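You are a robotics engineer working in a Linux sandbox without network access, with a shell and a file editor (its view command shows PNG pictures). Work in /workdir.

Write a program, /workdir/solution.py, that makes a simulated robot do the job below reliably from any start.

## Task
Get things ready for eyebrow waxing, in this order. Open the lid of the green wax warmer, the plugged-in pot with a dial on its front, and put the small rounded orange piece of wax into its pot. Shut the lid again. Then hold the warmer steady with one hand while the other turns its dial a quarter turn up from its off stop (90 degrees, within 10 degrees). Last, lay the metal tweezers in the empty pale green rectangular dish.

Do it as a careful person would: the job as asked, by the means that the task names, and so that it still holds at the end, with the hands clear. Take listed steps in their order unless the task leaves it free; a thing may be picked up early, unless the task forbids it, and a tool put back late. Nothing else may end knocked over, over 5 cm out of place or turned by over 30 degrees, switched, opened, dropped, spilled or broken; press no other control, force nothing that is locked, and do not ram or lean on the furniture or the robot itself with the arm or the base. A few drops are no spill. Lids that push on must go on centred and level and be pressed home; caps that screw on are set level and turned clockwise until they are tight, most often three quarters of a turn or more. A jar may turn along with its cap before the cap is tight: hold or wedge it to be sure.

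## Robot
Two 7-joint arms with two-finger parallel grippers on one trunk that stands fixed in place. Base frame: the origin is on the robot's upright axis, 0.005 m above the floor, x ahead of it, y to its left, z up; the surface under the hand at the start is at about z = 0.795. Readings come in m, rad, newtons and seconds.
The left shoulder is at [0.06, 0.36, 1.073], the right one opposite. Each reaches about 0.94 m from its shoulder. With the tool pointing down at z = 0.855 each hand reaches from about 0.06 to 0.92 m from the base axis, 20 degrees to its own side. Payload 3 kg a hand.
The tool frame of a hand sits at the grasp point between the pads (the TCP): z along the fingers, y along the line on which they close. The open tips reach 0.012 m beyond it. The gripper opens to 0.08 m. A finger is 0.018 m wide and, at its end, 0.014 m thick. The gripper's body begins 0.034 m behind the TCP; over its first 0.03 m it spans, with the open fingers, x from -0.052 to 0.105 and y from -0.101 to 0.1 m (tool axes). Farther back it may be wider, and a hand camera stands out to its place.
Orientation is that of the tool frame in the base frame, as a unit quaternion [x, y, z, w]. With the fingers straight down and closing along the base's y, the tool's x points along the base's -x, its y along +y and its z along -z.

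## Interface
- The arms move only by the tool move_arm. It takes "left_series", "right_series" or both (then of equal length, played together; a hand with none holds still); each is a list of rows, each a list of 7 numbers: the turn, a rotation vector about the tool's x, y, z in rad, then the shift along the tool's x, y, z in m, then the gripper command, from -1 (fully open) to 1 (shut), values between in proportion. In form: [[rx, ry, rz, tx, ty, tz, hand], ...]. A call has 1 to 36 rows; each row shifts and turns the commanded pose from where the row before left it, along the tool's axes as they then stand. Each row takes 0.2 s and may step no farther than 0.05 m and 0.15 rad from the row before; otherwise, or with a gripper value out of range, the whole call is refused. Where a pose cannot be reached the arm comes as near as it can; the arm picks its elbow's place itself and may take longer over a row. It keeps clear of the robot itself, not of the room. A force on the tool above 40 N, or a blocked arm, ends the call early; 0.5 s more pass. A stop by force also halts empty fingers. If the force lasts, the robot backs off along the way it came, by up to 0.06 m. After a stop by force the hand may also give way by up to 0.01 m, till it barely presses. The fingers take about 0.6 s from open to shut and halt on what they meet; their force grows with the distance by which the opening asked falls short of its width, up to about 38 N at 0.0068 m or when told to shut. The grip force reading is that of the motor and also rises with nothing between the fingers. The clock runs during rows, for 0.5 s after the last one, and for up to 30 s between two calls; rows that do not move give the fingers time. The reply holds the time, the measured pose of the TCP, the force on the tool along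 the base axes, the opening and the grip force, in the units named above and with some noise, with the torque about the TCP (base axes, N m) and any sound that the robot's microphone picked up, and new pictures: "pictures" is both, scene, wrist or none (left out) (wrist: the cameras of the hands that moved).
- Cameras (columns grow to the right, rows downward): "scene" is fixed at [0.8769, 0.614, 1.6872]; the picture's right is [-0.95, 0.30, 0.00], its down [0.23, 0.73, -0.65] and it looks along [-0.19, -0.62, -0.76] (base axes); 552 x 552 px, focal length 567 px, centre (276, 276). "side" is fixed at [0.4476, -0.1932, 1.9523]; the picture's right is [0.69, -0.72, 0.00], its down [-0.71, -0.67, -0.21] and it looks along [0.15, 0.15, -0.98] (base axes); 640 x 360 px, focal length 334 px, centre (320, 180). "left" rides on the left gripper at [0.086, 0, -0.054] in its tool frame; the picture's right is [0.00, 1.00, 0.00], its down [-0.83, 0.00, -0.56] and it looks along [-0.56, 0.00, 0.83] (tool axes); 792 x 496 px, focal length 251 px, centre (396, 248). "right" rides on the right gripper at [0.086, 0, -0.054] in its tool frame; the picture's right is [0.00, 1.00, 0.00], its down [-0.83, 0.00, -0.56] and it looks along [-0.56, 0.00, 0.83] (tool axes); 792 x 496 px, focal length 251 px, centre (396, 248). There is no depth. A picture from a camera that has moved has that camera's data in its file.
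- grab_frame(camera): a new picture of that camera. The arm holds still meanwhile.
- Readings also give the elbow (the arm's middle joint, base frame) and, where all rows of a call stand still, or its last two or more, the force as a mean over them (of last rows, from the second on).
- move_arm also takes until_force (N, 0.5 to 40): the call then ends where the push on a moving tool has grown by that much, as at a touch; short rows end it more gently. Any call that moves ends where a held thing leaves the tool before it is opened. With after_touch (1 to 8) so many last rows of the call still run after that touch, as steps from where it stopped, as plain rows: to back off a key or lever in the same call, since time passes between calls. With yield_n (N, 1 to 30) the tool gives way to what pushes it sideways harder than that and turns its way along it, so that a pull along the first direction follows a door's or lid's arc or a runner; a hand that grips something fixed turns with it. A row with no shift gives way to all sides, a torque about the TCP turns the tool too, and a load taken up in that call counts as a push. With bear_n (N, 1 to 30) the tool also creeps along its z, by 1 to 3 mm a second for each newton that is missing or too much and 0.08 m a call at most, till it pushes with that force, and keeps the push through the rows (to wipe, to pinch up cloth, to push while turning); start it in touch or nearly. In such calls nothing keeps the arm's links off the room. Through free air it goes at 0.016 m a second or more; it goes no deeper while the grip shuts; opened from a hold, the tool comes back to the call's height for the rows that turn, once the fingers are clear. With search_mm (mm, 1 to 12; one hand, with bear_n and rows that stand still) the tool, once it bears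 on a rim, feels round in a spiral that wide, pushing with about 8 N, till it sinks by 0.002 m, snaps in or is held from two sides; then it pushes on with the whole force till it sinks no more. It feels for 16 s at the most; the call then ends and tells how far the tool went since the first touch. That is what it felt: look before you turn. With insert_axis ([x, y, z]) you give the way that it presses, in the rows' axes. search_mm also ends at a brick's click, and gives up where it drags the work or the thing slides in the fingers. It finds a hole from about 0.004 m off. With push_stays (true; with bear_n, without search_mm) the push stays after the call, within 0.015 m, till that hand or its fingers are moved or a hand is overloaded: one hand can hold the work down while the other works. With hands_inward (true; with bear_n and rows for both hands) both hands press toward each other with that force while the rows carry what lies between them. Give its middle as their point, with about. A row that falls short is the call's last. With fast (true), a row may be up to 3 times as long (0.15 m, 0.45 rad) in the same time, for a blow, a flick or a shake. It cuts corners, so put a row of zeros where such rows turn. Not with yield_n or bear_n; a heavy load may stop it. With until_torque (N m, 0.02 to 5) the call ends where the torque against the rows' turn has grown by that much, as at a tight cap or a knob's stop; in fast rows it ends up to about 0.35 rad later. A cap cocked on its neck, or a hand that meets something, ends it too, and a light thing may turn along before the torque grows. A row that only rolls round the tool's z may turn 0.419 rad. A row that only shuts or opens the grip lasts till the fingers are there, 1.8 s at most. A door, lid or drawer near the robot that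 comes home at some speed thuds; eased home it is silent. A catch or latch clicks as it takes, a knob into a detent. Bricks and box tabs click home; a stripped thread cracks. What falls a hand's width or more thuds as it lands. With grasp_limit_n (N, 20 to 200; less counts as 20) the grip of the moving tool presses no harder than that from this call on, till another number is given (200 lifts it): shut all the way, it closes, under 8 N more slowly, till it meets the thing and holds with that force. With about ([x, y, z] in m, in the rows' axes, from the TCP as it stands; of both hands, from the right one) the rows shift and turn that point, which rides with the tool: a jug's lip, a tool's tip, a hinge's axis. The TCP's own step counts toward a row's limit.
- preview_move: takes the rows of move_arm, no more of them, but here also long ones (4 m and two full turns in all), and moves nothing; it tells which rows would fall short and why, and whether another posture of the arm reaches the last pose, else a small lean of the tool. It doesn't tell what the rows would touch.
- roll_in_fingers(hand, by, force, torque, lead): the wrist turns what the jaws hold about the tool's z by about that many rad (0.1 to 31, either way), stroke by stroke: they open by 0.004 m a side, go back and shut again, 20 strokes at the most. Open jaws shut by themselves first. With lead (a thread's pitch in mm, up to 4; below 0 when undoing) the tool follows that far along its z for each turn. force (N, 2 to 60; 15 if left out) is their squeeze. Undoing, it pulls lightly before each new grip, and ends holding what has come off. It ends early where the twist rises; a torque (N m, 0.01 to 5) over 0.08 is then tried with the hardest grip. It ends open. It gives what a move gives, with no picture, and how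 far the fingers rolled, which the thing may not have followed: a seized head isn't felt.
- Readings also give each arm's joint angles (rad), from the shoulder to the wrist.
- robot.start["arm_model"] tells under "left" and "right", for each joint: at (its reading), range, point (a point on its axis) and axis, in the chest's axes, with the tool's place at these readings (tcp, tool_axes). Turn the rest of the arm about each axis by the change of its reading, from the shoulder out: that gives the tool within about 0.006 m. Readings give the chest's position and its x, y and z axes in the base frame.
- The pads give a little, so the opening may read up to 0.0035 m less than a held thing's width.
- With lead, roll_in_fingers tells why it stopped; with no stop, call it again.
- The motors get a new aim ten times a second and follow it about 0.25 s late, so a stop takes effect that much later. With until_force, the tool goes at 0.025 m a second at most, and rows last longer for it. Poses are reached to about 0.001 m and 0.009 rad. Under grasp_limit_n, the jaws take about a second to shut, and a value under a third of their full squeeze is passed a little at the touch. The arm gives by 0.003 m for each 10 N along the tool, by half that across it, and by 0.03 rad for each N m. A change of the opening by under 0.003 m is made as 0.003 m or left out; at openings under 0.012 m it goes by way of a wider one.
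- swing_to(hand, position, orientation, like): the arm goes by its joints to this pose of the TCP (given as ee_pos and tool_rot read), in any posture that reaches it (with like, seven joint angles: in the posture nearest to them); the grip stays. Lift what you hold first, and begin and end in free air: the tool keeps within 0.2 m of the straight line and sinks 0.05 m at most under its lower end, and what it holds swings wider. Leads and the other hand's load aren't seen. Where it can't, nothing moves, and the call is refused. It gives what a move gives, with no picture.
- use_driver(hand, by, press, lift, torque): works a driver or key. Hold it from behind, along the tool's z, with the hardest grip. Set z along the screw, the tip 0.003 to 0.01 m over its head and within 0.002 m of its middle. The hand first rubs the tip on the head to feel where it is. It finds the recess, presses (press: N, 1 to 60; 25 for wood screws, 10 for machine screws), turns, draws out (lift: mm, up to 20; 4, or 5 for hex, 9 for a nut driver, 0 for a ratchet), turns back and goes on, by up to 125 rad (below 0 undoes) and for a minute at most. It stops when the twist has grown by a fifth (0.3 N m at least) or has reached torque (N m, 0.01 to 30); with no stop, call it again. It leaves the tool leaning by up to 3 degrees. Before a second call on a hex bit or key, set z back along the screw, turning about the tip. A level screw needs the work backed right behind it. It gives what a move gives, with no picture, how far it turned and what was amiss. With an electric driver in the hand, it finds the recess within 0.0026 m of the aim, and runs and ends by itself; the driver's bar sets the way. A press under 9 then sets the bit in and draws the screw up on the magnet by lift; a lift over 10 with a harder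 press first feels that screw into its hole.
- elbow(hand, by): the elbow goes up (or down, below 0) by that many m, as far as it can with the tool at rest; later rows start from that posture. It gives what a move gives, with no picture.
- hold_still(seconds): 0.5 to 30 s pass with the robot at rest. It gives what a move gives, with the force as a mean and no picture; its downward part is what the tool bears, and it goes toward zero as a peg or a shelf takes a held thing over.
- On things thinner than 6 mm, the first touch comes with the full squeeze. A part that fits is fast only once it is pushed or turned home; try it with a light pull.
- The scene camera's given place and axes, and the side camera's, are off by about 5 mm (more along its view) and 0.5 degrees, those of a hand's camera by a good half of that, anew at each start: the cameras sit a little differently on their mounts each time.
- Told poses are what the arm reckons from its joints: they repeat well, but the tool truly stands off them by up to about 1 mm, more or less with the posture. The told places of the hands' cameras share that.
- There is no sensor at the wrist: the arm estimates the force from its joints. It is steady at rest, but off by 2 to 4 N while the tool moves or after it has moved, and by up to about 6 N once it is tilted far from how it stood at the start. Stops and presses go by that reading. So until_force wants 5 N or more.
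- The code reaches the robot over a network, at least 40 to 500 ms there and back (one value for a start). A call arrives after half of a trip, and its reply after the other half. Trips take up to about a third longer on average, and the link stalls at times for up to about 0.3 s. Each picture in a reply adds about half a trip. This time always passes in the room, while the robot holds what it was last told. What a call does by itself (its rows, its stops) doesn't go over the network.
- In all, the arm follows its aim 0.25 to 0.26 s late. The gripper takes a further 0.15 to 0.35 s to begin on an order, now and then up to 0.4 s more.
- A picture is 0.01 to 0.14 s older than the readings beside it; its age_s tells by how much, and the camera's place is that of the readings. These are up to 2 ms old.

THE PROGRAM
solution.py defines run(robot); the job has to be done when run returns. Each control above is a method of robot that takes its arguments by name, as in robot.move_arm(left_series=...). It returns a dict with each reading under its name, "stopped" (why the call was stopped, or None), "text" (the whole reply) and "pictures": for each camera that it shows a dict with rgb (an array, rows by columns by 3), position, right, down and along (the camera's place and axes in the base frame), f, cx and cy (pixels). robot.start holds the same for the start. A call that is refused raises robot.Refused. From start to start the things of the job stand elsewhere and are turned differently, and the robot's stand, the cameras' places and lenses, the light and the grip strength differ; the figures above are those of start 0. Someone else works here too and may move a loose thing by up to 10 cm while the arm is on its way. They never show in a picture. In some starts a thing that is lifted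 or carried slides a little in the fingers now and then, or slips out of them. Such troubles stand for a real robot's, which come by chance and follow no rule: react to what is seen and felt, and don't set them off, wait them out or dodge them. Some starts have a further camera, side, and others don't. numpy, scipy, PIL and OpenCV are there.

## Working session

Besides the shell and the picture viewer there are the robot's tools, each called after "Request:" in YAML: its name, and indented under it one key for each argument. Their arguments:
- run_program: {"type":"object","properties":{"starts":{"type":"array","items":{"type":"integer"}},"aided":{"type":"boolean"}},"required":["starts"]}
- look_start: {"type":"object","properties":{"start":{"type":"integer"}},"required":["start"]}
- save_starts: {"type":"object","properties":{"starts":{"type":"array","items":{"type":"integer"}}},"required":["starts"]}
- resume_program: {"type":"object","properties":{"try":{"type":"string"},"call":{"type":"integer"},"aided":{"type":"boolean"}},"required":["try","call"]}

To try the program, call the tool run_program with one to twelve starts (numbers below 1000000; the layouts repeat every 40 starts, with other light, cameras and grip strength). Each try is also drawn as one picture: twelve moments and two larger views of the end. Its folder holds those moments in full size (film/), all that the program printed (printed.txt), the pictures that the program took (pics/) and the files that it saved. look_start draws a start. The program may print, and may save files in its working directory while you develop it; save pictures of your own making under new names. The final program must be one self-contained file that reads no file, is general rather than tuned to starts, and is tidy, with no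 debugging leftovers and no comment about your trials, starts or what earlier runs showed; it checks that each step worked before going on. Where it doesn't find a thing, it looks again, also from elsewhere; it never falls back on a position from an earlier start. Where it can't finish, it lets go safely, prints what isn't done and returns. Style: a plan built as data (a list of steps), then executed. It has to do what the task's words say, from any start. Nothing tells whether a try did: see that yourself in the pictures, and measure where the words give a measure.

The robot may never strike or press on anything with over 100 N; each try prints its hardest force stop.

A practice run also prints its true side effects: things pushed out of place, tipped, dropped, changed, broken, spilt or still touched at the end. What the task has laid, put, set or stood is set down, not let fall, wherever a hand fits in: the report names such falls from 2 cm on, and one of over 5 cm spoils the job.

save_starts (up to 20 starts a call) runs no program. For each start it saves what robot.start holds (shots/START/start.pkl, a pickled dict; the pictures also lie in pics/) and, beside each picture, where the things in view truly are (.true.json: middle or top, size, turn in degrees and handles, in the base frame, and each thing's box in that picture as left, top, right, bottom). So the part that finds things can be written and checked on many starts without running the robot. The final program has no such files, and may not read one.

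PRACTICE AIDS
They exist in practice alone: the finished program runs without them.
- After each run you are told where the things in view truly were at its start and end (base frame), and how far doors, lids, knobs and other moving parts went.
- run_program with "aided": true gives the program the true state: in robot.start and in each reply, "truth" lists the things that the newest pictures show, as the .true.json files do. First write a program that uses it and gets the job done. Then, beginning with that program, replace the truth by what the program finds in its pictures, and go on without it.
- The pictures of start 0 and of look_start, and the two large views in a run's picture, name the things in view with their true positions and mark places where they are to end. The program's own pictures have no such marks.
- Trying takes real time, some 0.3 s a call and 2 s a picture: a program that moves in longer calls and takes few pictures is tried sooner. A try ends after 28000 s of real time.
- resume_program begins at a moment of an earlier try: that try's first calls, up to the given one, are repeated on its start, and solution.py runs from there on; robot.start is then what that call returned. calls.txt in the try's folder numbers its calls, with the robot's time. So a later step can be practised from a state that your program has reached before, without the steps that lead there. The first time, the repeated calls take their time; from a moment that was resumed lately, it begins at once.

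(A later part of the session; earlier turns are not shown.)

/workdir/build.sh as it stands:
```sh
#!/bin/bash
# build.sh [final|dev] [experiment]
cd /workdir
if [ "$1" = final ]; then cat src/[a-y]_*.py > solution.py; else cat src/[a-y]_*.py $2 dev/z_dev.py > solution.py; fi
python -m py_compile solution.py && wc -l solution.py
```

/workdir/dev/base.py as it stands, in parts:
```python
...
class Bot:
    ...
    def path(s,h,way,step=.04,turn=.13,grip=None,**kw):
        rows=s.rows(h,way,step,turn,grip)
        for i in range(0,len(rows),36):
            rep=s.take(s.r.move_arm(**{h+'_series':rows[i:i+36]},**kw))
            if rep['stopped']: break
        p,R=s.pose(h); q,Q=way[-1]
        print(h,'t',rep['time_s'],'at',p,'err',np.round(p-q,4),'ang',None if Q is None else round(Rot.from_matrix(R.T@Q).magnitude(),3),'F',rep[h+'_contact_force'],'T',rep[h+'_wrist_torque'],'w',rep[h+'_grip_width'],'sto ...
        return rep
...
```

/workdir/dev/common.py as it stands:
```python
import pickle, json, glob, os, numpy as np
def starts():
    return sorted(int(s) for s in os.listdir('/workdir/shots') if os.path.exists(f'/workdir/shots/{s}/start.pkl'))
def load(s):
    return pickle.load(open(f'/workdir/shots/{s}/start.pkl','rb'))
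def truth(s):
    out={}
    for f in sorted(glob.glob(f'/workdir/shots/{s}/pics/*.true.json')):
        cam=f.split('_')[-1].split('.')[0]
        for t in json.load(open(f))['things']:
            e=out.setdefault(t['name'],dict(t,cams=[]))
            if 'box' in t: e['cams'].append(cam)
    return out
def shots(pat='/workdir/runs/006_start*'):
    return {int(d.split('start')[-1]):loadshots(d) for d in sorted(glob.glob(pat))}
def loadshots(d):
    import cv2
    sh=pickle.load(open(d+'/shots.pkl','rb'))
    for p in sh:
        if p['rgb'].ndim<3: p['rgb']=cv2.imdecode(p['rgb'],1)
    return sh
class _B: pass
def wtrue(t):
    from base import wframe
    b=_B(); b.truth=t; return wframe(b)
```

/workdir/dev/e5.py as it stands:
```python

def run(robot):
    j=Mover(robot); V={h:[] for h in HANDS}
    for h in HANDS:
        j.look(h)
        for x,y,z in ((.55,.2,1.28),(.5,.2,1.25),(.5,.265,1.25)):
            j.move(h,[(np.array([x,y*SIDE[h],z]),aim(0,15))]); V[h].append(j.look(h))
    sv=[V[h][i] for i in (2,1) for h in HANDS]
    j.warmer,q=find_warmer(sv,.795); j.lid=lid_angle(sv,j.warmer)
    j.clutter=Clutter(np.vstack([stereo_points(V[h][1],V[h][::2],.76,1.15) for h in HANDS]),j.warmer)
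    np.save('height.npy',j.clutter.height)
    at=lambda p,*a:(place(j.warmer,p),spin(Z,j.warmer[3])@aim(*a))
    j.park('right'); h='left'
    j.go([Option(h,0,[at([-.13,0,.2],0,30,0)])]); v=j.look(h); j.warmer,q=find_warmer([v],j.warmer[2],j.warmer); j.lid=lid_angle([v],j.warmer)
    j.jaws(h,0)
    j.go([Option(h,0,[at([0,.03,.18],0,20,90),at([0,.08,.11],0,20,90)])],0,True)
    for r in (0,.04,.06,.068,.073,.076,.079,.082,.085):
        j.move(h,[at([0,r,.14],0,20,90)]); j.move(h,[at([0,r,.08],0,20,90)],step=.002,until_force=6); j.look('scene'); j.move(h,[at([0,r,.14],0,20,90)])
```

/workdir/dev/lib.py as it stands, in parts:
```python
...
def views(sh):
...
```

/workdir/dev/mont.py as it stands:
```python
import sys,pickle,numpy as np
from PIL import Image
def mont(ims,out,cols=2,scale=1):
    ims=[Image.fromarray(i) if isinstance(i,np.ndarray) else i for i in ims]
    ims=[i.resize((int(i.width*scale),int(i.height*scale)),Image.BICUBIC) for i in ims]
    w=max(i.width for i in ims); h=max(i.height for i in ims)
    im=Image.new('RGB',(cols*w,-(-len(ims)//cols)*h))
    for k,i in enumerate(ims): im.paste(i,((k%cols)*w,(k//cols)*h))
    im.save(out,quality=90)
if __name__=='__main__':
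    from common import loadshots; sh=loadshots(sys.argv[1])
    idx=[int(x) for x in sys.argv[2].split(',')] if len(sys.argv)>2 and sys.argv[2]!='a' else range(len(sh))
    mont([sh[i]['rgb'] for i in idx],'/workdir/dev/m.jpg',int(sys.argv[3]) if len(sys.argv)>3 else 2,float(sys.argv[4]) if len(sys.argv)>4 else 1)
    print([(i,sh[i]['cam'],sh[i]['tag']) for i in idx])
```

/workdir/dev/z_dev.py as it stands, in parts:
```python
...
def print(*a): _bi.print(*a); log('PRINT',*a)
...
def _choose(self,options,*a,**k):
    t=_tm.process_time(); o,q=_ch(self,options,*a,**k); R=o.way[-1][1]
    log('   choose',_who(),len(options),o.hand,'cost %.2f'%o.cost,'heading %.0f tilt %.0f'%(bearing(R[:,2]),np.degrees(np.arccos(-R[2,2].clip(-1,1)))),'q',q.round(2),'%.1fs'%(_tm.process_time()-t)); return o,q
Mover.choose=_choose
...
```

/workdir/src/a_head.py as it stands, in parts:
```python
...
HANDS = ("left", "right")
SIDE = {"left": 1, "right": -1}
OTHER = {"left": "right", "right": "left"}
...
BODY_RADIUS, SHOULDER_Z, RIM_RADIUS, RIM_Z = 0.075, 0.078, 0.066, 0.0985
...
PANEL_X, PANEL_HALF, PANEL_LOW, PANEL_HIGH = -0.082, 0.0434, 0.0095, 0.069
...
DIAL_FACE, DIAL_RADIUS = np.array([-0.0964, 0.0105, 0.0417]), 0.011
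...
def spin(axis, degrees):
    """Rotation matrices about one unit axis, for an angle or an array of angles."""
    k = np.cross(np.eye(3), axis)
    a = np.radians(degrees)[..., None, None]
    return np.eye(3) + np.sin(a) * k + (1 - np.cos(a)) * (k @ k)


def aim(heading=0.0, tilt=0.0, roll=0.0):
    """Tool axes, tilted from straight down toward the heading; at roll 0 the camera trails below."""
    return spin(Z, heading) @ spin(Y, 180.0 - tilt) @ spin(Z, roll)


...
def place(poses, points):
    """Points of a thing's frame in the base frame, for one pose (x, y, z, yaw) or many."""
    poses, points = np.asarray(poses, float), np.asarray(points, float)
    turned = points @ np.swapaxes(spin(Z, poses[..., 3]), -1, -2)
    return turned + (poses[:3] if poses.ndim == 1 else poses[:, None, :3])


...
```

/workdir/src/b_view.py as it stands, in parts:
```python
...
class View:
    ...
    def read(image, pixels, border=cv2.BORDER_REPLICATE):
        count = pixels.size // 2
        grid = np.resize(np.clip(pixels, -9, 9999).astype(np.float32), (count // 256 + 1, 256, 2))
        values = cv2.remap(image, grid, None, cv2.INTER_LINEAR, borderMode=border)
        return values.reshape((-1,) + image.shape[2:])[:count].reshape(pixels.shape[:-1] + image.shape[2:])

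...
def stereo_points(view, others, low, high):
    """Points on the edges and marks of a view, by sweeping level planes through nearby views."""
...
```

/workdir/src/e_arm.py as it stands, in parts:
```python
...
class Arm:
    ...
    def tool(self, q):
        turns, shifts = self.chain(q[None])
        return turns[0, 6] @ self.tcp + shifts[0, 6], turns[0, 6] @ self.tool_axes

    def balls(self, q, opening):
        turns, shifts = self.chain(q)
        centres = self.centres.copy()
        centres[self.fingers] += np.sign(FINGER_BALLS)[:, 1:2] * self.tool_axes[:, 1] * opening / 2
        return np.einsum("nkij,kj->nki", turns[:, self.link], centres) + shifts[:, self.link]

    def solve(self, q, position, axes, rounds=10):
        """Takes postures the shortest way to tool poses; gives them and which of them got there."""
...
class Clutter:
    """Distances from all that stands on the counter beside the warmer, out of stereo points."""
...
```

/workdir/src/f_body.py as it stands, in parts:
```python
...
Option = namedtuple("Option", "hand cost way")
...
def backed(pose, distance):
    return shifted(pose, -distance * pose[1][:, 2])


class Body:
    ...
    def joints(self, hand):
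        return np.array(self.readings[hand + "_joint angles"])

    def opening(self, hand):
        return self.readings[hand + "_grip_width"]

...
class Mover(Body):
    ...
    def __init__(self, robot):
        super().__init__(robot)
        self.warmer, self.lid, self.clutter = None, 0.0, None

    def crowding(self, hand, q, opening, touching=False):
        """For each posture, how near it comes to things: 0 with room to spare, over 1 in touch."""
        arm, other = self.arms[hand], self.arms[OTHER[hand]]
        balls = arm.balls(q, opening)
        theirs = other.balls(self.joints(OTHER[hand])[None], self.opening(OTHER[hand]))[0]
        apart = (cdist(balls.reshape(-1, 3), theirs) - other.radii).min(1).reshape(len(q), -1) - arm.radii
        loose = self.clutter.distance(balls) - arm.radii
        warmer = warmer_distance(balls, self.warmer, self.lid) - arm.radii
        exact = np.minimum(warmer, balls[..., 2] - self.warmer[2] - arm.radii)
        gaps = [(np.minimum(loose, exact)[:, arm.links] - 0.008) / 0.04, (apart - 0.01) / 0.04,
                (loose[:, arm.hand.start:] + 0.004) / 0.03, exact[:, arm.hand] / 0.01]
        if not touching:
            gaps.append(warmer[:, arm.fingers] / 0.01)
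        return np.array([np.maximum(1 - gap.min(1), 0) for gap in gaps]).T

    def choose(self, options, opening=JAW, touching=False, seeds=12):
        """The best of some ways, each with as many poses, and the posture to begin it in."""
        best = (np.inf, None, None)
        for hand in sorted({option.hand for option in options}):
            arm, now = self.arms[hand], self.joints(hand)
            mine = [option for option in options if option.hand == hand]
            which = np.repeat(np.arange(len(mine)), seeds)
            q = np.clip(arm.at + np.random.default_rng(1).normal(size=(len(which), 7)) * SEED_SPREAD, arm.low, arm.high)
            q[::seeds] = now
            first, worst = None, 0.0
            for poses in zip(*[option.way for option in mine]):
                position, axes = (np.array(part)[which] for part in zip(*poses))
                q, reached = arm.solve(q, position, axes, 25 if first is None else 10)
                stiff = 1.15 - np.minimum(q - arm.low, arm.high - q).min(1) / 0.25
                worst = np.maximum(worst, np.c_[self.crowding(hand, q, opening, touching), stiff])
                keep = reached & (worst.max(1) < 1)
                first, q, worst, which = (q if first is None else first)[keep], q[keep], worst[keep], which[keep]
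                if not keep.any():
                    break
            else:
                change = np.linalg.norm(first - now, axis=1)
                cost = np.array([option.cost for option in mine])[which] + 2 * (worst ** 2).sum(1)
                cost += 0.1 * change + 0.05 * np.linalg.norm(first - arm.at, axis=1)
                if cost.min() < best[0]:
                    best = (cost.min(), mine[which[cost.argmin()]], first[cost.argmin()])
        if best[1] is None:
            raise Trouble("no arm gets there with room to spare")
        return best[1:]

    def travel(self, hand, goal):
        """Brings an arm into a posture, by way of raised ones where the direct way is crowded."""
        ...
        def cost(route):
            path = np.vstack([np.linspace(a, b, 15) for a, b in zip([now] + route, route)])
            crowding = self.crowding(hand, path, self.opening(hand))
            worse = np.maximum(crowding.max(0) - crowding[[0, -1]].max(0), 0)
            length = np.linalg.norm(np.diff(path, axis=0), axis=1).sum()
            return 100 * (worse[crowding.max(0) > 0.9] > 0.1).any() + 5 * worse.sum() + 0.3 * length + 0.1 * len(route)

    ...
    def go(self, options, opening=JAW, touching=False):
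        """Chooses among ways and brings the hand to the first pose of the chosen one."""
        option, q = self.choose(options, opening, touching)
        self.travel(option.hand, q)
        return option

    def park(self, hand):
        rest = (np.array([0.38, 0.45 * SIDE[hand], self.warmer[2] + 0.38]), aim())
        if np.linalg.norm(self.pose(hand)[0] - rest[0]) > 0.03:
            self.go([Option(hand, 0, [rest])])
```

```bash
cd /workdir && python - <<'EOF'
p='/workdir/src/f_body.py'; s=open(p).read()
s=s.replace('''        self.warmer, self.lid, self.clutter = None, 0.0, None
''','''        self.warmer, self.lid, self.clutter = None, 0.0, None
        self.reserved = {hand: [] for hand in HANDS}
''')
s=s.replace('''        theirs = other.balls(self.joints(OTHER[hand])[None], self.opening(OTHER[hand]))[0]
        apart = (cdist(balls.reshape(-1, 3), theirs) - other.radii).min(1).reshape(len(q), -1) - arm.radii
''','''        theirs = other.balls(np.array([self.joints(OTHER[hand]), *self.reserved[OTHER[hand]]]), self.opening(OTHER[hand]))
        apart = np.min([(cdist(balls.reshape(-1, 3), centres) - other.radii).min(1) for centres in theirs], 0)
        apart = apart.reshape(len(q), -1) - arm.radii
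''')
s=s.replace('and the posture to begin it in."""','and the arm\'s postures along it."""')
s=s.replace('''            first, worst = None, 0.0
''','''            trace, worst = np.zeros((len(q), 0, 7)), 0.0
''')
s=s.replace("25 if first is None else 10","10 if trace.size else 25")
s=s.replace('''                first, q, worst, which = (q if first is None else first)[keep], q[keep], worst[keep], which[keep]
''','''                trace, q, worst, which = np.hstack([trace, q[:, None]])[keep], q[keep], worst[keep], which[keep]
''')
s=s.replace("np.linalg.norm(first - now, axis=1)","np.linalg.norm(trace[:, 0] - now, axis=1)").replace("np.linalg.norm(first - arm.at, axis=1)","np.linalg.norm(trace[:, 0] - arm.at, axis=1)").replace("first[cost.argmin()]","trace[cost.argmin()]")
s=s.replace('''        option, q = self.choose(options, opening, touching)
        self.travel(option.hand, q)''','''        option, postures = self.choose(options, opening, touching)
        self.travel(option.hand, postures[0])''')
open(p,'w').write(s)
p='/workdir/dev/z_dev.py'; s=open(p).read()
s=s.replace("'q',q.round(2)","'q',q[0].round(2)")
open(p,'w').write(s)
EOF
cd dev; cat > mock.py <<'EOF'
from lib import *
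import lib
if not os.path.exists('pts.npy'):
    sh=views(loadshots('../runs/008_start22')); v=[p['view'] for p in sh]
    P=np.vstack([stereo_points(v[2],[v[1],v[3]],.76,1.15),stereo_points(v[6],[v[5],v[7]],.76,1.15)])
    np.save('pts.npy',(P-[.833,-.063,.803])@spin(Z,-2.7))
PTS=np.load('pts.npy')
class R:
    class Refused(Exception): pass
def mock(s,cls=None):
    r=R(); r.start=load(s); j=(cls or Mover)(r); T=truth(s); O,Rw,yaw=wtrue(T); j.warmer=np.array([*O,yaw]); j.T=T
    j.clutter=Clutter(place([*O,yaw if yaw<15 else 6],PTS),j.warmer)
    def setq(h,q):
        p,a=j.arms[h].tool(q); j.readings.update({h+'_joint angles':q,h+'_ee_pos':p,h+'_tool_rot':Rotation.from_matrix(a).as_quat()}); return True
    def move(h,way,*a,**k):
        q=j.joints(h)[None]
        for w in way: q,ok=j.arms[h].solve(q,*w)
        return setq(h,q[0]) and ok[0]
    def jaws(h,w,**k): j.readings[h+'_grip_width']=w; return w
    j.swing=setq; j.move=move; j.jaws=jaws
    for h in HANDS: j.park(h)
    return j
EOF
cat > t.py <<'EOF'
from mock import *
for s in (22,0,1,6,11,33,38,18):
    j=mock(s); at=lambda p,*a:(place(j.warmer,p),spin(Z,j.warmer[3])@aim(*a)); print(s,j.warmer)
    def dial(tilt,turn,back=0):
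        R=spin(X,turn); c=DIAL_FACE*[0,1,1]; a=np.radians(tilt)
        return backed((place(j.warmer,c+R@[PANEL_X-.0025-.012*np.sin(a)-.009*np.cos(a),0,.002]),spin(Z,j.warmer[3])@R@aim(0,tilt,180)),back)
    for h in ('right','left'):
      for tilt in (45,55):
        j.reserved={h:[] for h in HANDS}
        try: o,q=j.choose([Option(h,0,[dial(tilt,0,.05),dial(tilt,-17),dial(tilt,17)])],.036,True)
        except Trouble: print('  dial',h,tilt,'none'); continue
        print('  dial',h,tilt,j.crowding(h,q,.036,True).max(0),end=' '); j.reserved[h]=list(q[1:]); g=OTHER[h]; O=[];L=[]
        for az,hd,tl,rl in itertools.product((75,100,125),(-70,-45,-20),(15,30,45),(-45,0,45,90,135,180,-90,-135)):
            R=aim(hd*SIDE[g],tl,rl*SIDE[g]); tips=np.array([[x,y,.012] for x in(-.009,.009) for y in(-.014,.014)])@R.T
            p=spin(Z,az*SIDE[g])@[.07,0,RIM_Z]-tips[tips[:,2].argmin()]; pose=(place(j.warmer,p),spin(Z,j.warmer[3])@R)
            O.append(Option(g,0,[pose])); L.append((az,hd,tl,rl))
        try: t=time.time(); o,q=j.choose(O,0,True,6); print('hold',L[[x is o for x in O].index(True)],j.crowding(g,q,0,True)[0],round(time.time()-t,1))
        except Trouble: print('no hold')
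EOF
python t.py
```

```text
22 [ 0.83 -0.06  0.8  -2.68]
  dial right 45 [0.4  0.   0.58 0.51] hold (100, -70, 30, -135) [0.   0.92 0.   0.  ] 0.3
  dial right 55 [0.34 0.   0.91 0.  ] hold (75, -20, 30, 90) [0.   0.66 0.13 0.29] 0.3
  dial left 45 [0.   0.   0.57 0.51] hold (75, -20, 15, -90) [0.77 0.89 0.54 0.  ] 0.3
  dial left 55 [0.07 0.   0.91 0.  ] hold (75, -20, 15, -90) [0.77 0.6  0.54 0.  ] 0.3
0 [ 0.88  0.03  0.8  -0.38]
  dial right 45 none
  dial right 55 none
  dial left 45 [0.   0.   0.62 0.51] no hold
  dial left 55 [0.05 0.   0.89 0.  ] no hold
1 [ 0.88 -0.06  0.8  -4.99]
  dial right 45 none
  dial right 55 [0.59 0.   0.88 0.  ] no hold
  dial left 45 [0.   0.   0.52 0.51] no hold
  dial left 55 [0.09 0.   0.88 0.  ] hold (75, -20, 30, -90) [0.62 0.86 0.76 0.99] 0.3
6 [ 0.79 -0.13  0.8  -6.11]
  dial right 45 [0.08 0.   0.56 0.51] hold (100, -70, 30, -135) [0.   0.92 0.   0.  ] 0.3
  dial right 55 none
  dial left 45 [0.11 0.   0.56 0.51] hold (75, -20, 15, -90) [0.77 0.89 0.63 0.  ] 0.3
  dial left 55 none
11 [ 0.88 -0.05  0.79  0.76]
  dial right 45 none
  dial right 55 [0.34 0.   0.97 0.  ] hold (100, -70, 45, -135) [0.   0.9  0.62 0.  ] 0.3
  dial left 45 [0.02 0.   0.59 0.51] no hold
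  dial left 55 [0.2  0.   0.97 0.  ] hold (75, -20, 30, -90) [0.52 0.86 0.83 0.99] 0.3
33 [ 0.85  0.14  0.8  25.1 ]
  dial right 45 none
  dial right 55 none
  dial left 45 [0.94 0.   0.07 0.51] no hold
  dial left 55 none
38 [ 0.85 -0.12  0.81 -6.92]
  dial right 45 [0.39 0.   0.54 0.51] no hold
  dial right 55 [0.33 0.   0.89 0.  ] no hold
  dial left 45 [0.   0.   0.54 0.51] hold (75, -20, 15, -90) [0.78 0.89 0.61 0.  ] 0.3
  dial left 55 [0.1  0.   0.89 0.  ] hold (75, -20, 15, -90) [0.78 0.6  0.61 0.  ] 0.3
18 [0.84 0.08 0.8  5.69]
  dial right 45 [0.34 0.   0.54 0.51] hold (75, -70, 30, -135) [0.   0.57 0.23 0.  ] 0.3
  dial right 55 [0.81 0.   0.87 0.  ] hold (75, -70, 30, -135) [0.   0.36 0.23 0.  ] 0.3
  dial left 45 [0.   0.   0.54 0.51] no hold
  dial left 55 [0.07 0.   0.87 0.  ] no hold
```

```bash
cd /workdir && sed -i 's/,0,20,90)/,0,12,0)/g; s/for r in (0,.*/for r in (.03,.06,.07,.075,.079,.082,.085,.088):/; s/\[0,.08,.11\]/[0,.08,.12]/; s/r,.14\]/r,.145]/g; s/for r in (.03,/for r in (.045,/' dev/e5.py && ./build.sh dev dev/e5.py
```

```text
782 solution.py
```

Request:
run_program:
  starts: [12]
  aided: true

```text
start 12: the program ran to its end; ended at 89 s after 51 calls; force stops 0; side effects: none; picture: runs/009_start12/film.png
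truly, at the start (base frame, m): wax warmer lid middle [0.806, 0.02, 0.902], turned to -0.0 degrees (shut 0.0, open 100.0); wax block middle [0.403, 0.177, 0.802], turned 119.0 degrees; wax warmer middle [0.803, 0.019, 0.842], turned -86.0 degrees; wax warmer dial middle [0.716, 0.023, 0.834], turned to 0.0 degrees (shut 0.0, open 140.0); tweezers middle [0.489, 0.092, 0.796], turned 42.0 degrees; wax dish middle [0.452, -0.049, 0.802], turned 163.0 degrees; makeup mirror head middle [0.843, -0.218, 1.025], turned to 0.0 degrees (shut 0.0, open 40.0); dabber dish middle [0.591, -0.125, 0.883], slid to -0.0 (shut 0.0, open 0.004); polish remover dabber middle [0.591, -0.125, 0.835], turned -86.0 degrees; gel pot lid middle [0.598, -0.235, 0.82], turned -86.0 degrees; gel polish pot middle [0.598, -0.235, 0.804], turned -86.0 degrees; nail gel brush middle [0.655, -0.191, 0.798], turned 9.0 degrees; first false fingernail middle [0.603, -0.303, 0.813], turned -86.0 degrees; first false fingernail middle [0.653, -0.3, 0.813], turned -86.0 degrees; second false fingernail middle [0.604, -0.319, 0.813], turned -86.0 degrees; second false fingernail middle [0.654, -0.316, 0.813], turned -86.0 degrees
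truly, at the end (base frame, m): wax warmer lid middle [0.806, 0.019, 0.902], turned to -0.0 degrees (shut 0.0, open 100.0); wax block middle [0.403, 0.177, 0.802], turned 119.0 degrees; wax warmer middle [0.803, 0.019, 0.842], turned -86.0 degrees; wax warmer dial middle [0.717, 0.023, 0.834], turned to 0.0 degrees (shut 0.0, open 140.0); tweezers middle [0.489, 0.092, 0.796], turned 42.0 degrees; wax dish middle [0.452, -0.049, 0.802], turned 163.0 degrees; roller set switch middle [0.714, 0.234, 0.814], turned to -11.0 degrees (shut -11.0, open 11.0); hot roller set cord middle [0.941, 0.215, 0.847]; roller set lid middle [0.786, 0.309, 0.884], turned to -0.0 degrees (shut 0.0, open 92.0); hot roller set plug middle [0.999, 0.183, 1.014], turned -86.0 degrees; hot roller set middle [0.787, 0.309, 0.816], turned -86.0 degrees; wax warmer cord middle [0.962, -0.061, 0.849]; hot roller middle [0.634, 0.272, 0.824], turned -86.0 degrees; hot roller middle [0.59, 0.229, 0.824], turned -86.0 degrees; wax warmer plug middle [1.017, -0.086, 1.014], turned -86.0 degrees; hot roller middle [0.584, 0.309, 0.824], turned -86.0 degrees
truly, parts that move: wax warmer lid turns from 0 (shut) to 100 (open) degrees: -0 at the start, -0 to -0 on the way, -0 at the end; wax warmer dial turns from 0 (shut) to 140 (open) degrees: 0 at the start, 0 to 0 on the way, 0 at the end; makeup mirror head turns from 0 (shut) to 40 (open) degrees: 0 at the start, 0 to 0 on the way, 0 at the end; dabber dish slides from 0 (shut) to 4 (open) mm: -0 at the start, -0 to -0 on the way, -0 at the end; roller set switch turns from -11 (shut) to 11 (open) degrees: -11 at the start, -11 to -11 on the way, -11 at the end; mirror light button slides from 0 (shut) to 2 (open) mm: -0 at the start, -0 to -0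 on the way, -0 at the end; roller set lid turns from 0 (shut) to 92 (open) degrees: -0 at the start, -0 to -0 on the way, -0 at the end
```

```bash
cd /workdir && tail -n +20 runs/009_start12/log.txt | cut -c1-220
```

```text
16 21.7 go/travel/swing l [0.678 0.008 0.992] [-129.8   -0.   199.7] F [ 0.  -0.7  2. ] w 0.0799 dq 0.02
17 pic 8 left  TRUE W [0.806 0.019 0.793 3.789] lid -0.0 dial 0.0
   find_warmer  (array([0.806, 0.02 , 0.794, 4.083]), 0.6592950820922852) 0.1s
   lid_angle  0.75 0.0s
18 24.4 jaws l [0.678 0.008 0.993] [-128.5   -2.8  198.6] F [-0.1 -0.7  2. ] w 0.0
   choose go 1 left cost 0.00 heading 4 tilt 12 q [ 0.29  0.87  0.2   1.06 -0.29  1.05  0.61] 0.0s
19 26.8 go/travel/swing l [0.804 0.05  0.974] [  0.1  30.4 180.1] F [-0.2  0.   1.7] w 0.0 dq 0.02
20 28.1 move l [0.803 0.065 0.939] [  0.5  45.1 145. ] F [1.5 2.  1.9] w 0.0
21 30.8 move l [0.803 0.064 0.928] [  0.1  44.7 134.1] F [1.4 1.6 3.4] w 0.0 STOP stopped in row 9 (left hand): the force on the tool changed by as much as was asked; the commanded pose now lies on the row's line, as far
22 pic 9 scene  TRUE W [0.806 0.019 0.793 3.789] lid -0.0 dial 0.0
23 32.5 move l [0.802 0.065 0.938] [ -0.3  45.1 143.9] F [0.7 0.4 2.3] w 0.0
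24 33.8 move l [0.802 0.08  0.94 ] [ -0.   60.1 145.4] F [-0.2 -0.3  0.8] w 0.0
25 36.9 move l [0.802 0.08  0.924] [  0.1  59.8 130.4] F [0.6 1.9 3.5] w 0.0 STOP stopped in row 11 (left hand): the force on the tool changed by as much as was asked; the commanded pose now lies on the row's line, as fa
26 pic 10 scene  TRUE W [0.806 0.019 0.793 3.789] lid -0.0 dial 0.0
27 38.5 move l [0.802 0.079 0.938] [  0.1  59.6 144.2] F [-1.   1.6  1.7] w 0.0
28 39.8 move l [0.8   0.089 0.94 ] [ -0.8  69.9 146.2] F [-0.8  0.7  2.1] w 0.0
29 43.9 move l [0.801 0.09  0.915] [  0.3  70.2 121. ] F [0.7 0.5 3.6] w 0.0 STOP stopped in row 16 (left hand): the force on the tool changed by as much as was asked; the commanded pose now lies on the row's line, as fa
30 pic 11 scene  TRUE W [0.806 0.019 0.793 3.789] lid -0.0 dial 0.0
31 45.6 move l [0.801 0.09  0.939] [ -0.4  70.3 144.6] F [1.1 2.3 2. ] w 0.0
32 46.7 move l [0.801 0.095 0.94 ] [  0.4  74.8 145.6] F [1.5 2.  0.9] w 0.0
33 51.0 move l [0.801 0.095 0.912] [ -0.1  74.9 117.7] F [-0.7  1.8  3.8] w 0.0 STOP stopped in row 17 (left hand): the force on the tool changed by as much as was asked; the commanded pose now lies on the row's line, as
34 pic 12 scene  TRUE W [0.806 0.019 0.793 3.789] lid -0.0 dial 0.0
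35 52.6 move l [0.801 0.096 0.938] [  0.3  75.8 144.2] F [-1.2  1.   1.9] w 0.0
36 53.7 move l [0.8   0.097 0.939] [ -0.1  77.8 145.3] F [0.5 2.1 2.2] w 0.0
37 58.7 move l [0.801 0.098 0.905] [  0.3  78.6 110.7] F [-1.4  2.2  4. ] w 0.0 STOP stopped in row 21 (left hand): the force on the tool changed by as much as was asked; the commanded pose now lies on the row's line, as
38 pic 13 scene  TRUE W [0.806 0.019 0.793 3.789] lid -0.0 dial 0.0
39 60.7 move l [0.801 0.099 0.94 ] [  0.3  79.  145.5] F [0.3 1.2 3.1] w 0.0
40 61.7 move l [0.8   0.101 0.938] [ -0.5  81.8 143.7] F [-0.1  1.3  2.6] w 0.0
41 67.4 move l [0.8   0.102 0.896] [  0.4  82.4 101.9] F [0.6 1.7 2.7] w 0.0 STOP stopped in row 24 (left hand): the force on the tool changed by as much as was asked; the commanded pose now lies on the row's line, as fa
42 pic 14 scene  TRUE W [0.806 0.019 0.793 3.789] lid -0.0 dial 0.0
43 69.3 move l [0.8   0.101 0.94 ] [ -0.2  81.  145.5] F [ 0.1 -0.6  1. ] w 0.0
44 70.4 move l [0.799 0.104 0.939] [ -0.6  84.9 145.1] F [ 0.9 -1.5  1.1] w 0.0
45 77.0 move l [0.8   0.105 0.888] [ 0.5 85.7 94.3] F [1.7 0.1 2.1] w 0.0 STOP stopped in row 29 (left hand): the force on the tool changed by as much as was asked; the commanded pose now lies on the row's line, as far a
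46 pic 15 scene  TRUE W [0.806 0.019 0.793 3.789] lid -0.0 dial 0.0
47 78.8 move l [0.799 0.104 0.94 ] [ -0.5  84.4 145.6] F [0.1 2.  1. ] w 0.0
48 80.0 move l [0.8   0.107 0.939] [  0.1  87.9 145. ] F [0.9 1.  1.1] w 0.0
49 87.0 move l [0.8   0.107 0.885] [ 0.2 87.9 90.9] F [-2.1  0.8  2.8] w 0.0 STOP stopped in row 30 (left hand): the force on the tool changed by as much as was asked; the commanded pose now lies on the row's line, as fa
50 pic 16 scene  TRUE W [0.806 0.019 0.793 3.789] lid -0.0 dial 0.0
51 88.8 move l [0.8   0.108 0.94 ] [  0.2  88.1 145.4] F [-0.3  0.5  0.5] w 0.0
```

```bash
cd /workdir/dev
cat > t.py <<'EOF'
from mock import *
rng=np.random.default_rng(0)
for s in map(int,sys.argv[1:]):
    j=mock(s); print(s,j.warmer)
    def dial(tilt,turn,back=0):
        R=spin(X,turn); c=DIAL_FACE*[0,1,1]; a=np.radians(tilt)
        return backed((place(j.warmer,c+R@[PANEL_X-.0025-.012*np.sin(a)-.009*np.cos(a),0,.002]),spin(Z,j.warmer[3])@R@aim(0,tilt,180)),back)
    for h in ('right','left'):
      for tilt in (38,45,52,60):
        j.reserved={h:[] for h in HANDS}; RG=[(-16,16),(-20,4),(-4,20),(-24,-5),(5,24)]; O=[Option(h,0,[dial(tilt,(a+b)/2,.05),dial(tilt,a),dial(tilt,b)]) for a,b in RG]
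        try: o,q=j.choose(O,.036,True,20)
        except Trouble: continue
        print('  dial',h,tilt,RG[[x is o for x in O].index(True)],j.crowding(h,q,.036,True).max(0),end=' '); j.reserved[h]=list(q[1:]); g=OTHER[h]
        def mk(az,hd,tl,rl):
            R=aim(hd*SIDE[g],tl,rl*SIDE[g]); tips=np.array([[x,y,.012] for x in(-.009,.009) for y in(-.014,.014)])@R.T; S=spin(Z,az*SIDE[g])
            p=S@[.068,0,.092]-tips[(tips@S@[.9,0,.42]).argmin()]; return Option(g,0,[(place(j.warmer,p),spin(Z,j.warmer[3])@R)])
        L=rng.uniform([55,-100,5,-180],[140,20,65,180],(900,4))
        try:
            for it in range(2):
                O=[mk(*l) for l in L]; o,q=j.choose(O,0,True,4); b=L[[x is o for x in O].index(True)]; L=b+rng.normal(size=(200,4))*[10,10,5,15]; L[0]=b
            print('hold',b.round(),j.crowding(g,q,0,True)[0])
        except Trouble: print('no hold')
EOF
(OMP_NUM_THREADS=1 python t.py 22 0 1 6 > o1 & OMP_NUM_THREADS=1 python t.py 35 33 38 18 > o2; wait); cat o1 o2
```

```text
22 [ 0.83 -0.06  0.8  -2.68]
  dial right 38 (-16, 16) [0.73 0.   0.15 0.79] hold [  65.  -55.   34. -131.] [0.   0.65 0.56 0.45]
  dial right 45 (-24, -5) [0.39 0.   0.   0.43] hold [  66.  -51.   36. -125.] [0.   0.75 0.54 0.35]
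  dial right 52 (-20, 4) [0.08 0.   0.13 0.  ] hold [  70.  -51.   31. -123.] [0.   0.49 0.44 0.19]
  dial right 60 (-20, 4) [0.25 0.   0.39 0.  ] hold [  71.  -49.   36. -123.] [0.   0.26 0.53 0.21]
  dial left 38 (-16, 16) [0.   0.   0.15 0.79] hold [ 74.   6.  10. -67.] [0.81 0.87 0.81 0.  ]
  dial left 45 (-20, 4) [0.07 0.   0.   0.39] hold [100.   3.  16. 173.] [0.52 0.79 0.72 0.  ]
  dial left 52 (-24, -5) [0. 0. 0. 0.] hold [109.  23.  13. 188.] [0.21 0.37 0.68 0.  ]
  dial left 60 (-20, 4) [0.   0.   0.39 0.  ] hold [112.   5.   8. 176.] [0.18 0.6  0.42 0.  ]
0 [ 0.88  0.03  0.8  -0.38]
  dial right 38 (-16, 16) [0.93 0.   0.17 0.79] no hold
  dial right 45 (-24, -5) [0.12 0.   0.   0.43] hold [ 77. -32.  31.  84.] [0.   0.85 0.41 0.34]
  dial right 52 (-24, -5) [0.55 0.   0.   0.  ] hold [ 77. -12.  17. 104.] [0.   0.9  0.19 0.1 ]
  dial right 60 (-24, -5) [0.78 0.   0.09 0.39] hold [  81.  -44.   28. -116.] [0.   0.63 0.25 0.  ]
  dial left 38 (-16, 16) [0.   0.   0.17 0.79] no hold
  dial left 45 (-20, 4) [0.18 0.   0.   0.39] no hold
  dial left 52 (-24, -5) [0.01 0.   0.   0.  ] hold [ 133.  -74.   33. -123.] [0.29 0.87 0.   0.  ]
  dial left 60 (-20, 4) [0.   0.   0.35 0.  ] hold [ 132.  -72.   42. -115.] [0.25 0.88 0.02 0.  ]
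1 [ 0.88 -0.06  0.8  -4.99]
  dial right 38 (-16, 16) [0.82 0.   0.1  0.79] no hold
  dial right 45 (-24, -5) [0.23 0.   0.   0.43] no hold
  dial right 52 (-24, -5) [0.62 0.   0.   0.  ] no hold
  dial right 60 (-20, 4) [0.41 0.   0.38 0.  ] no hold
  dial left 38 (-16, 16) [0.   0.   0.1  0.79] no hold
  dial left 45 (-20, 4) [0.   0.   0.   0.39] hold [102.  14.  15. 183.] [0.42 0.84 0.75 0.  ]
  dial left 52 (-20, 4) [0.  0.  0.1 0. ] hold [148. -89.  58. 108.] [0.79 0.96 0.36 0.  ]
  dial left 60 (-20, 4) [0.   0.   0.38 0.  ] hold [ 138.  -80.   44. -121.] [0.46 0.78 0.05 0.  ]
6 [ 0.79 -0.13  0.8  -6.11]
  dial right 38 (-16, 16) [0.29 0.   0.11 0.79] hold [  77.  -57.   26. -133.] [0.   0.71 0.27 0.  ]
  dial right 45 (-20, 4) [0.   0.   0.   0.39] hold [ 76. -22.  20. 169.] [0.   0.74 0.69 0.  ]
  dial right 52 (-24, -5) [0. 0. 0. 0.] hold [ 86. -54.  13.  65.] [0.   0.8  0.57 0.  ]
  dial right 60 (-24, -5) [0.   0.   0.07 0.39] hold [ 86. -56.  11.  62.] [0.   0.52 0.52 0.  ]
  dial left 38 (-16, 16) [0.   0.   0.11 0.79] hold [ 49.  -4.   6. -72.] [0.71 0.57 0.54 0.  ]
  dial left 45 (-20, 4) [0.08 0.   0.   0.39] no hold
  dial left 52 (-24, -5) [0. 0. 0. 0.] hold [ 105.   18.   15. -171.] [0.25 0.47 0.63 0.  ]
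  dial left 60 (-24, -5) [0.   0.   0.07 0.39] hold [ 105.   20.   18. -171.] [0.01 0.23 0.57 0.1 ]
35 [0.88 0.03 0.81 4.17]
  dial right 38 (-16, 16) [0.66 0.   0.1  0.79] hold [  75.  -50.   32. -130.] [0.   0.83 0.72 0.23]
  dial right 45 (-24, -5) [0.09 0.   0.   0.43] hold [  66.  -51.   36. -125.] [0.   0.75 0.73 0.35]
  dial right 52 (-24, -5) [0.48 0.   0.   0.  ] hold [  70.  -51.   31. -123.] [0.   0.61 0.51 0.19]
  dial right 60 (-24, -5) [0.8  0.   0.05 0.39] hold [  76.  -44.   35. -117.] [0.   0.54 0.58 0.21]
  dial left 38 (-16, 16) [0.   0.   0.1  0.79] no hold
  dial left 45 (-20, 4) [0.07 0.   0.   0.39] no hold
  dial left 52 (-24, -5) [0.02 0.   0.   0.  ] hold [ 98.  -5.  24. 168.] [0.32 0.61 0.87 0.  ]
  dial left 60 (-24, -5) [0.   0.   0.05 0.39] hold [ 135.  -77.   39. -122.] [0.33 0.79 0.04 0.  ]
33 [ 0.85  0.14  0.8  25.1 ]
  dial right 45 (-20, 4) [0.91 0.   0.   0.39] hold [ 48. -35.  14. 100.] [0.   0.06 0.   0.22]
  dial left 38 (-16, 16) [0.54 0.   0.   0.79] no hold
  dial left 45 (-24, -5) [0.43 0.   0.   0.43] no hold
  dial left 52 (-24, -5) [0.76 0.   0.14 0.  ] no hold
38 [ 0.85 -0.12  0.81 -6.92]
  dial right 38 (-16, 16) [0.71 0.   0.06 0.79] no hold
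  dial right 45 (-24, -5) [0.37 0.   0.   0.43] no hold
  dial right 52 (-20, 4) [0.48 0.   0.12 0.  ] no hold
  dial right 60 (-24, -5) [0.25 0.   0.   0.39] hold [  87.  -44.   38. -122.] [0.   0.69 0.64 0.  ]
  dial left 38 (-16, 16) [0.   0.   0.06 0.79] hold [ 76.  25.  12. -51.] [0.61 0.88 0.78 0.14]
  dial left 45 (-20, 4) [0.   0.   0.   0.39] hold [ 138.  -82.   37. -130.] [0.54 0.93 0.   0.  ]
  dial left 52 (-24, -5) [0. 0. 0. 0.] hold [ 103.   15.   19. -174.] [0.14 0.58 0.58 0.  ]
  dial left 60 (-20, 4) [0.   0.   0.39 0.  ] hold [104.  13.  22. 183.] [0.   0.44 0.6  0.  ]
18 [0.84 0.08 0.8  5.69]
  dial right 38 (-16, 16) [0.9  0.   0.08 0.79] hold [66.  6. 11. 30.] [0.   0.88 0.07 0.17]
  dial right 45 (-24, -5) [0.15 0.   0.   0.43] hold [ 67. -46.   4.  78.] [0.   0.54 0.42 0.  ]
  dial right 52 (-24, -5) [0.58 0.   0.   0.  ] hold [  65.   -8.   11. -167.] [0.   0.08 0.22 0.  ]
  dial right 60 (-24, -5) [0.69 0.   0.   0.39] hold [  68.  -49.   14. -114.] [0.   0.31 0.26 0.  ]
  dial left 38 (-16, 16) [0.   0.   0.08 0.79] no hold
  dial left 45 (-20, 4) [0.   0.   0.   0.39] hold [ 119.  -61.   40. -120.] [0.49 0.97 0.56 0.  ]
  dial left 52 (-24, -5) [0. 0. 0. 0.] hold [ 121.  -70.   56. -123.] [0.3  0.94 0.47 0.  ]
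  dial left 60 (-20, 4) [0.   0.   0.36 0.  ] hold [112.  12.  11. 184.] [0.   0.69 0.37 0.  ]
```

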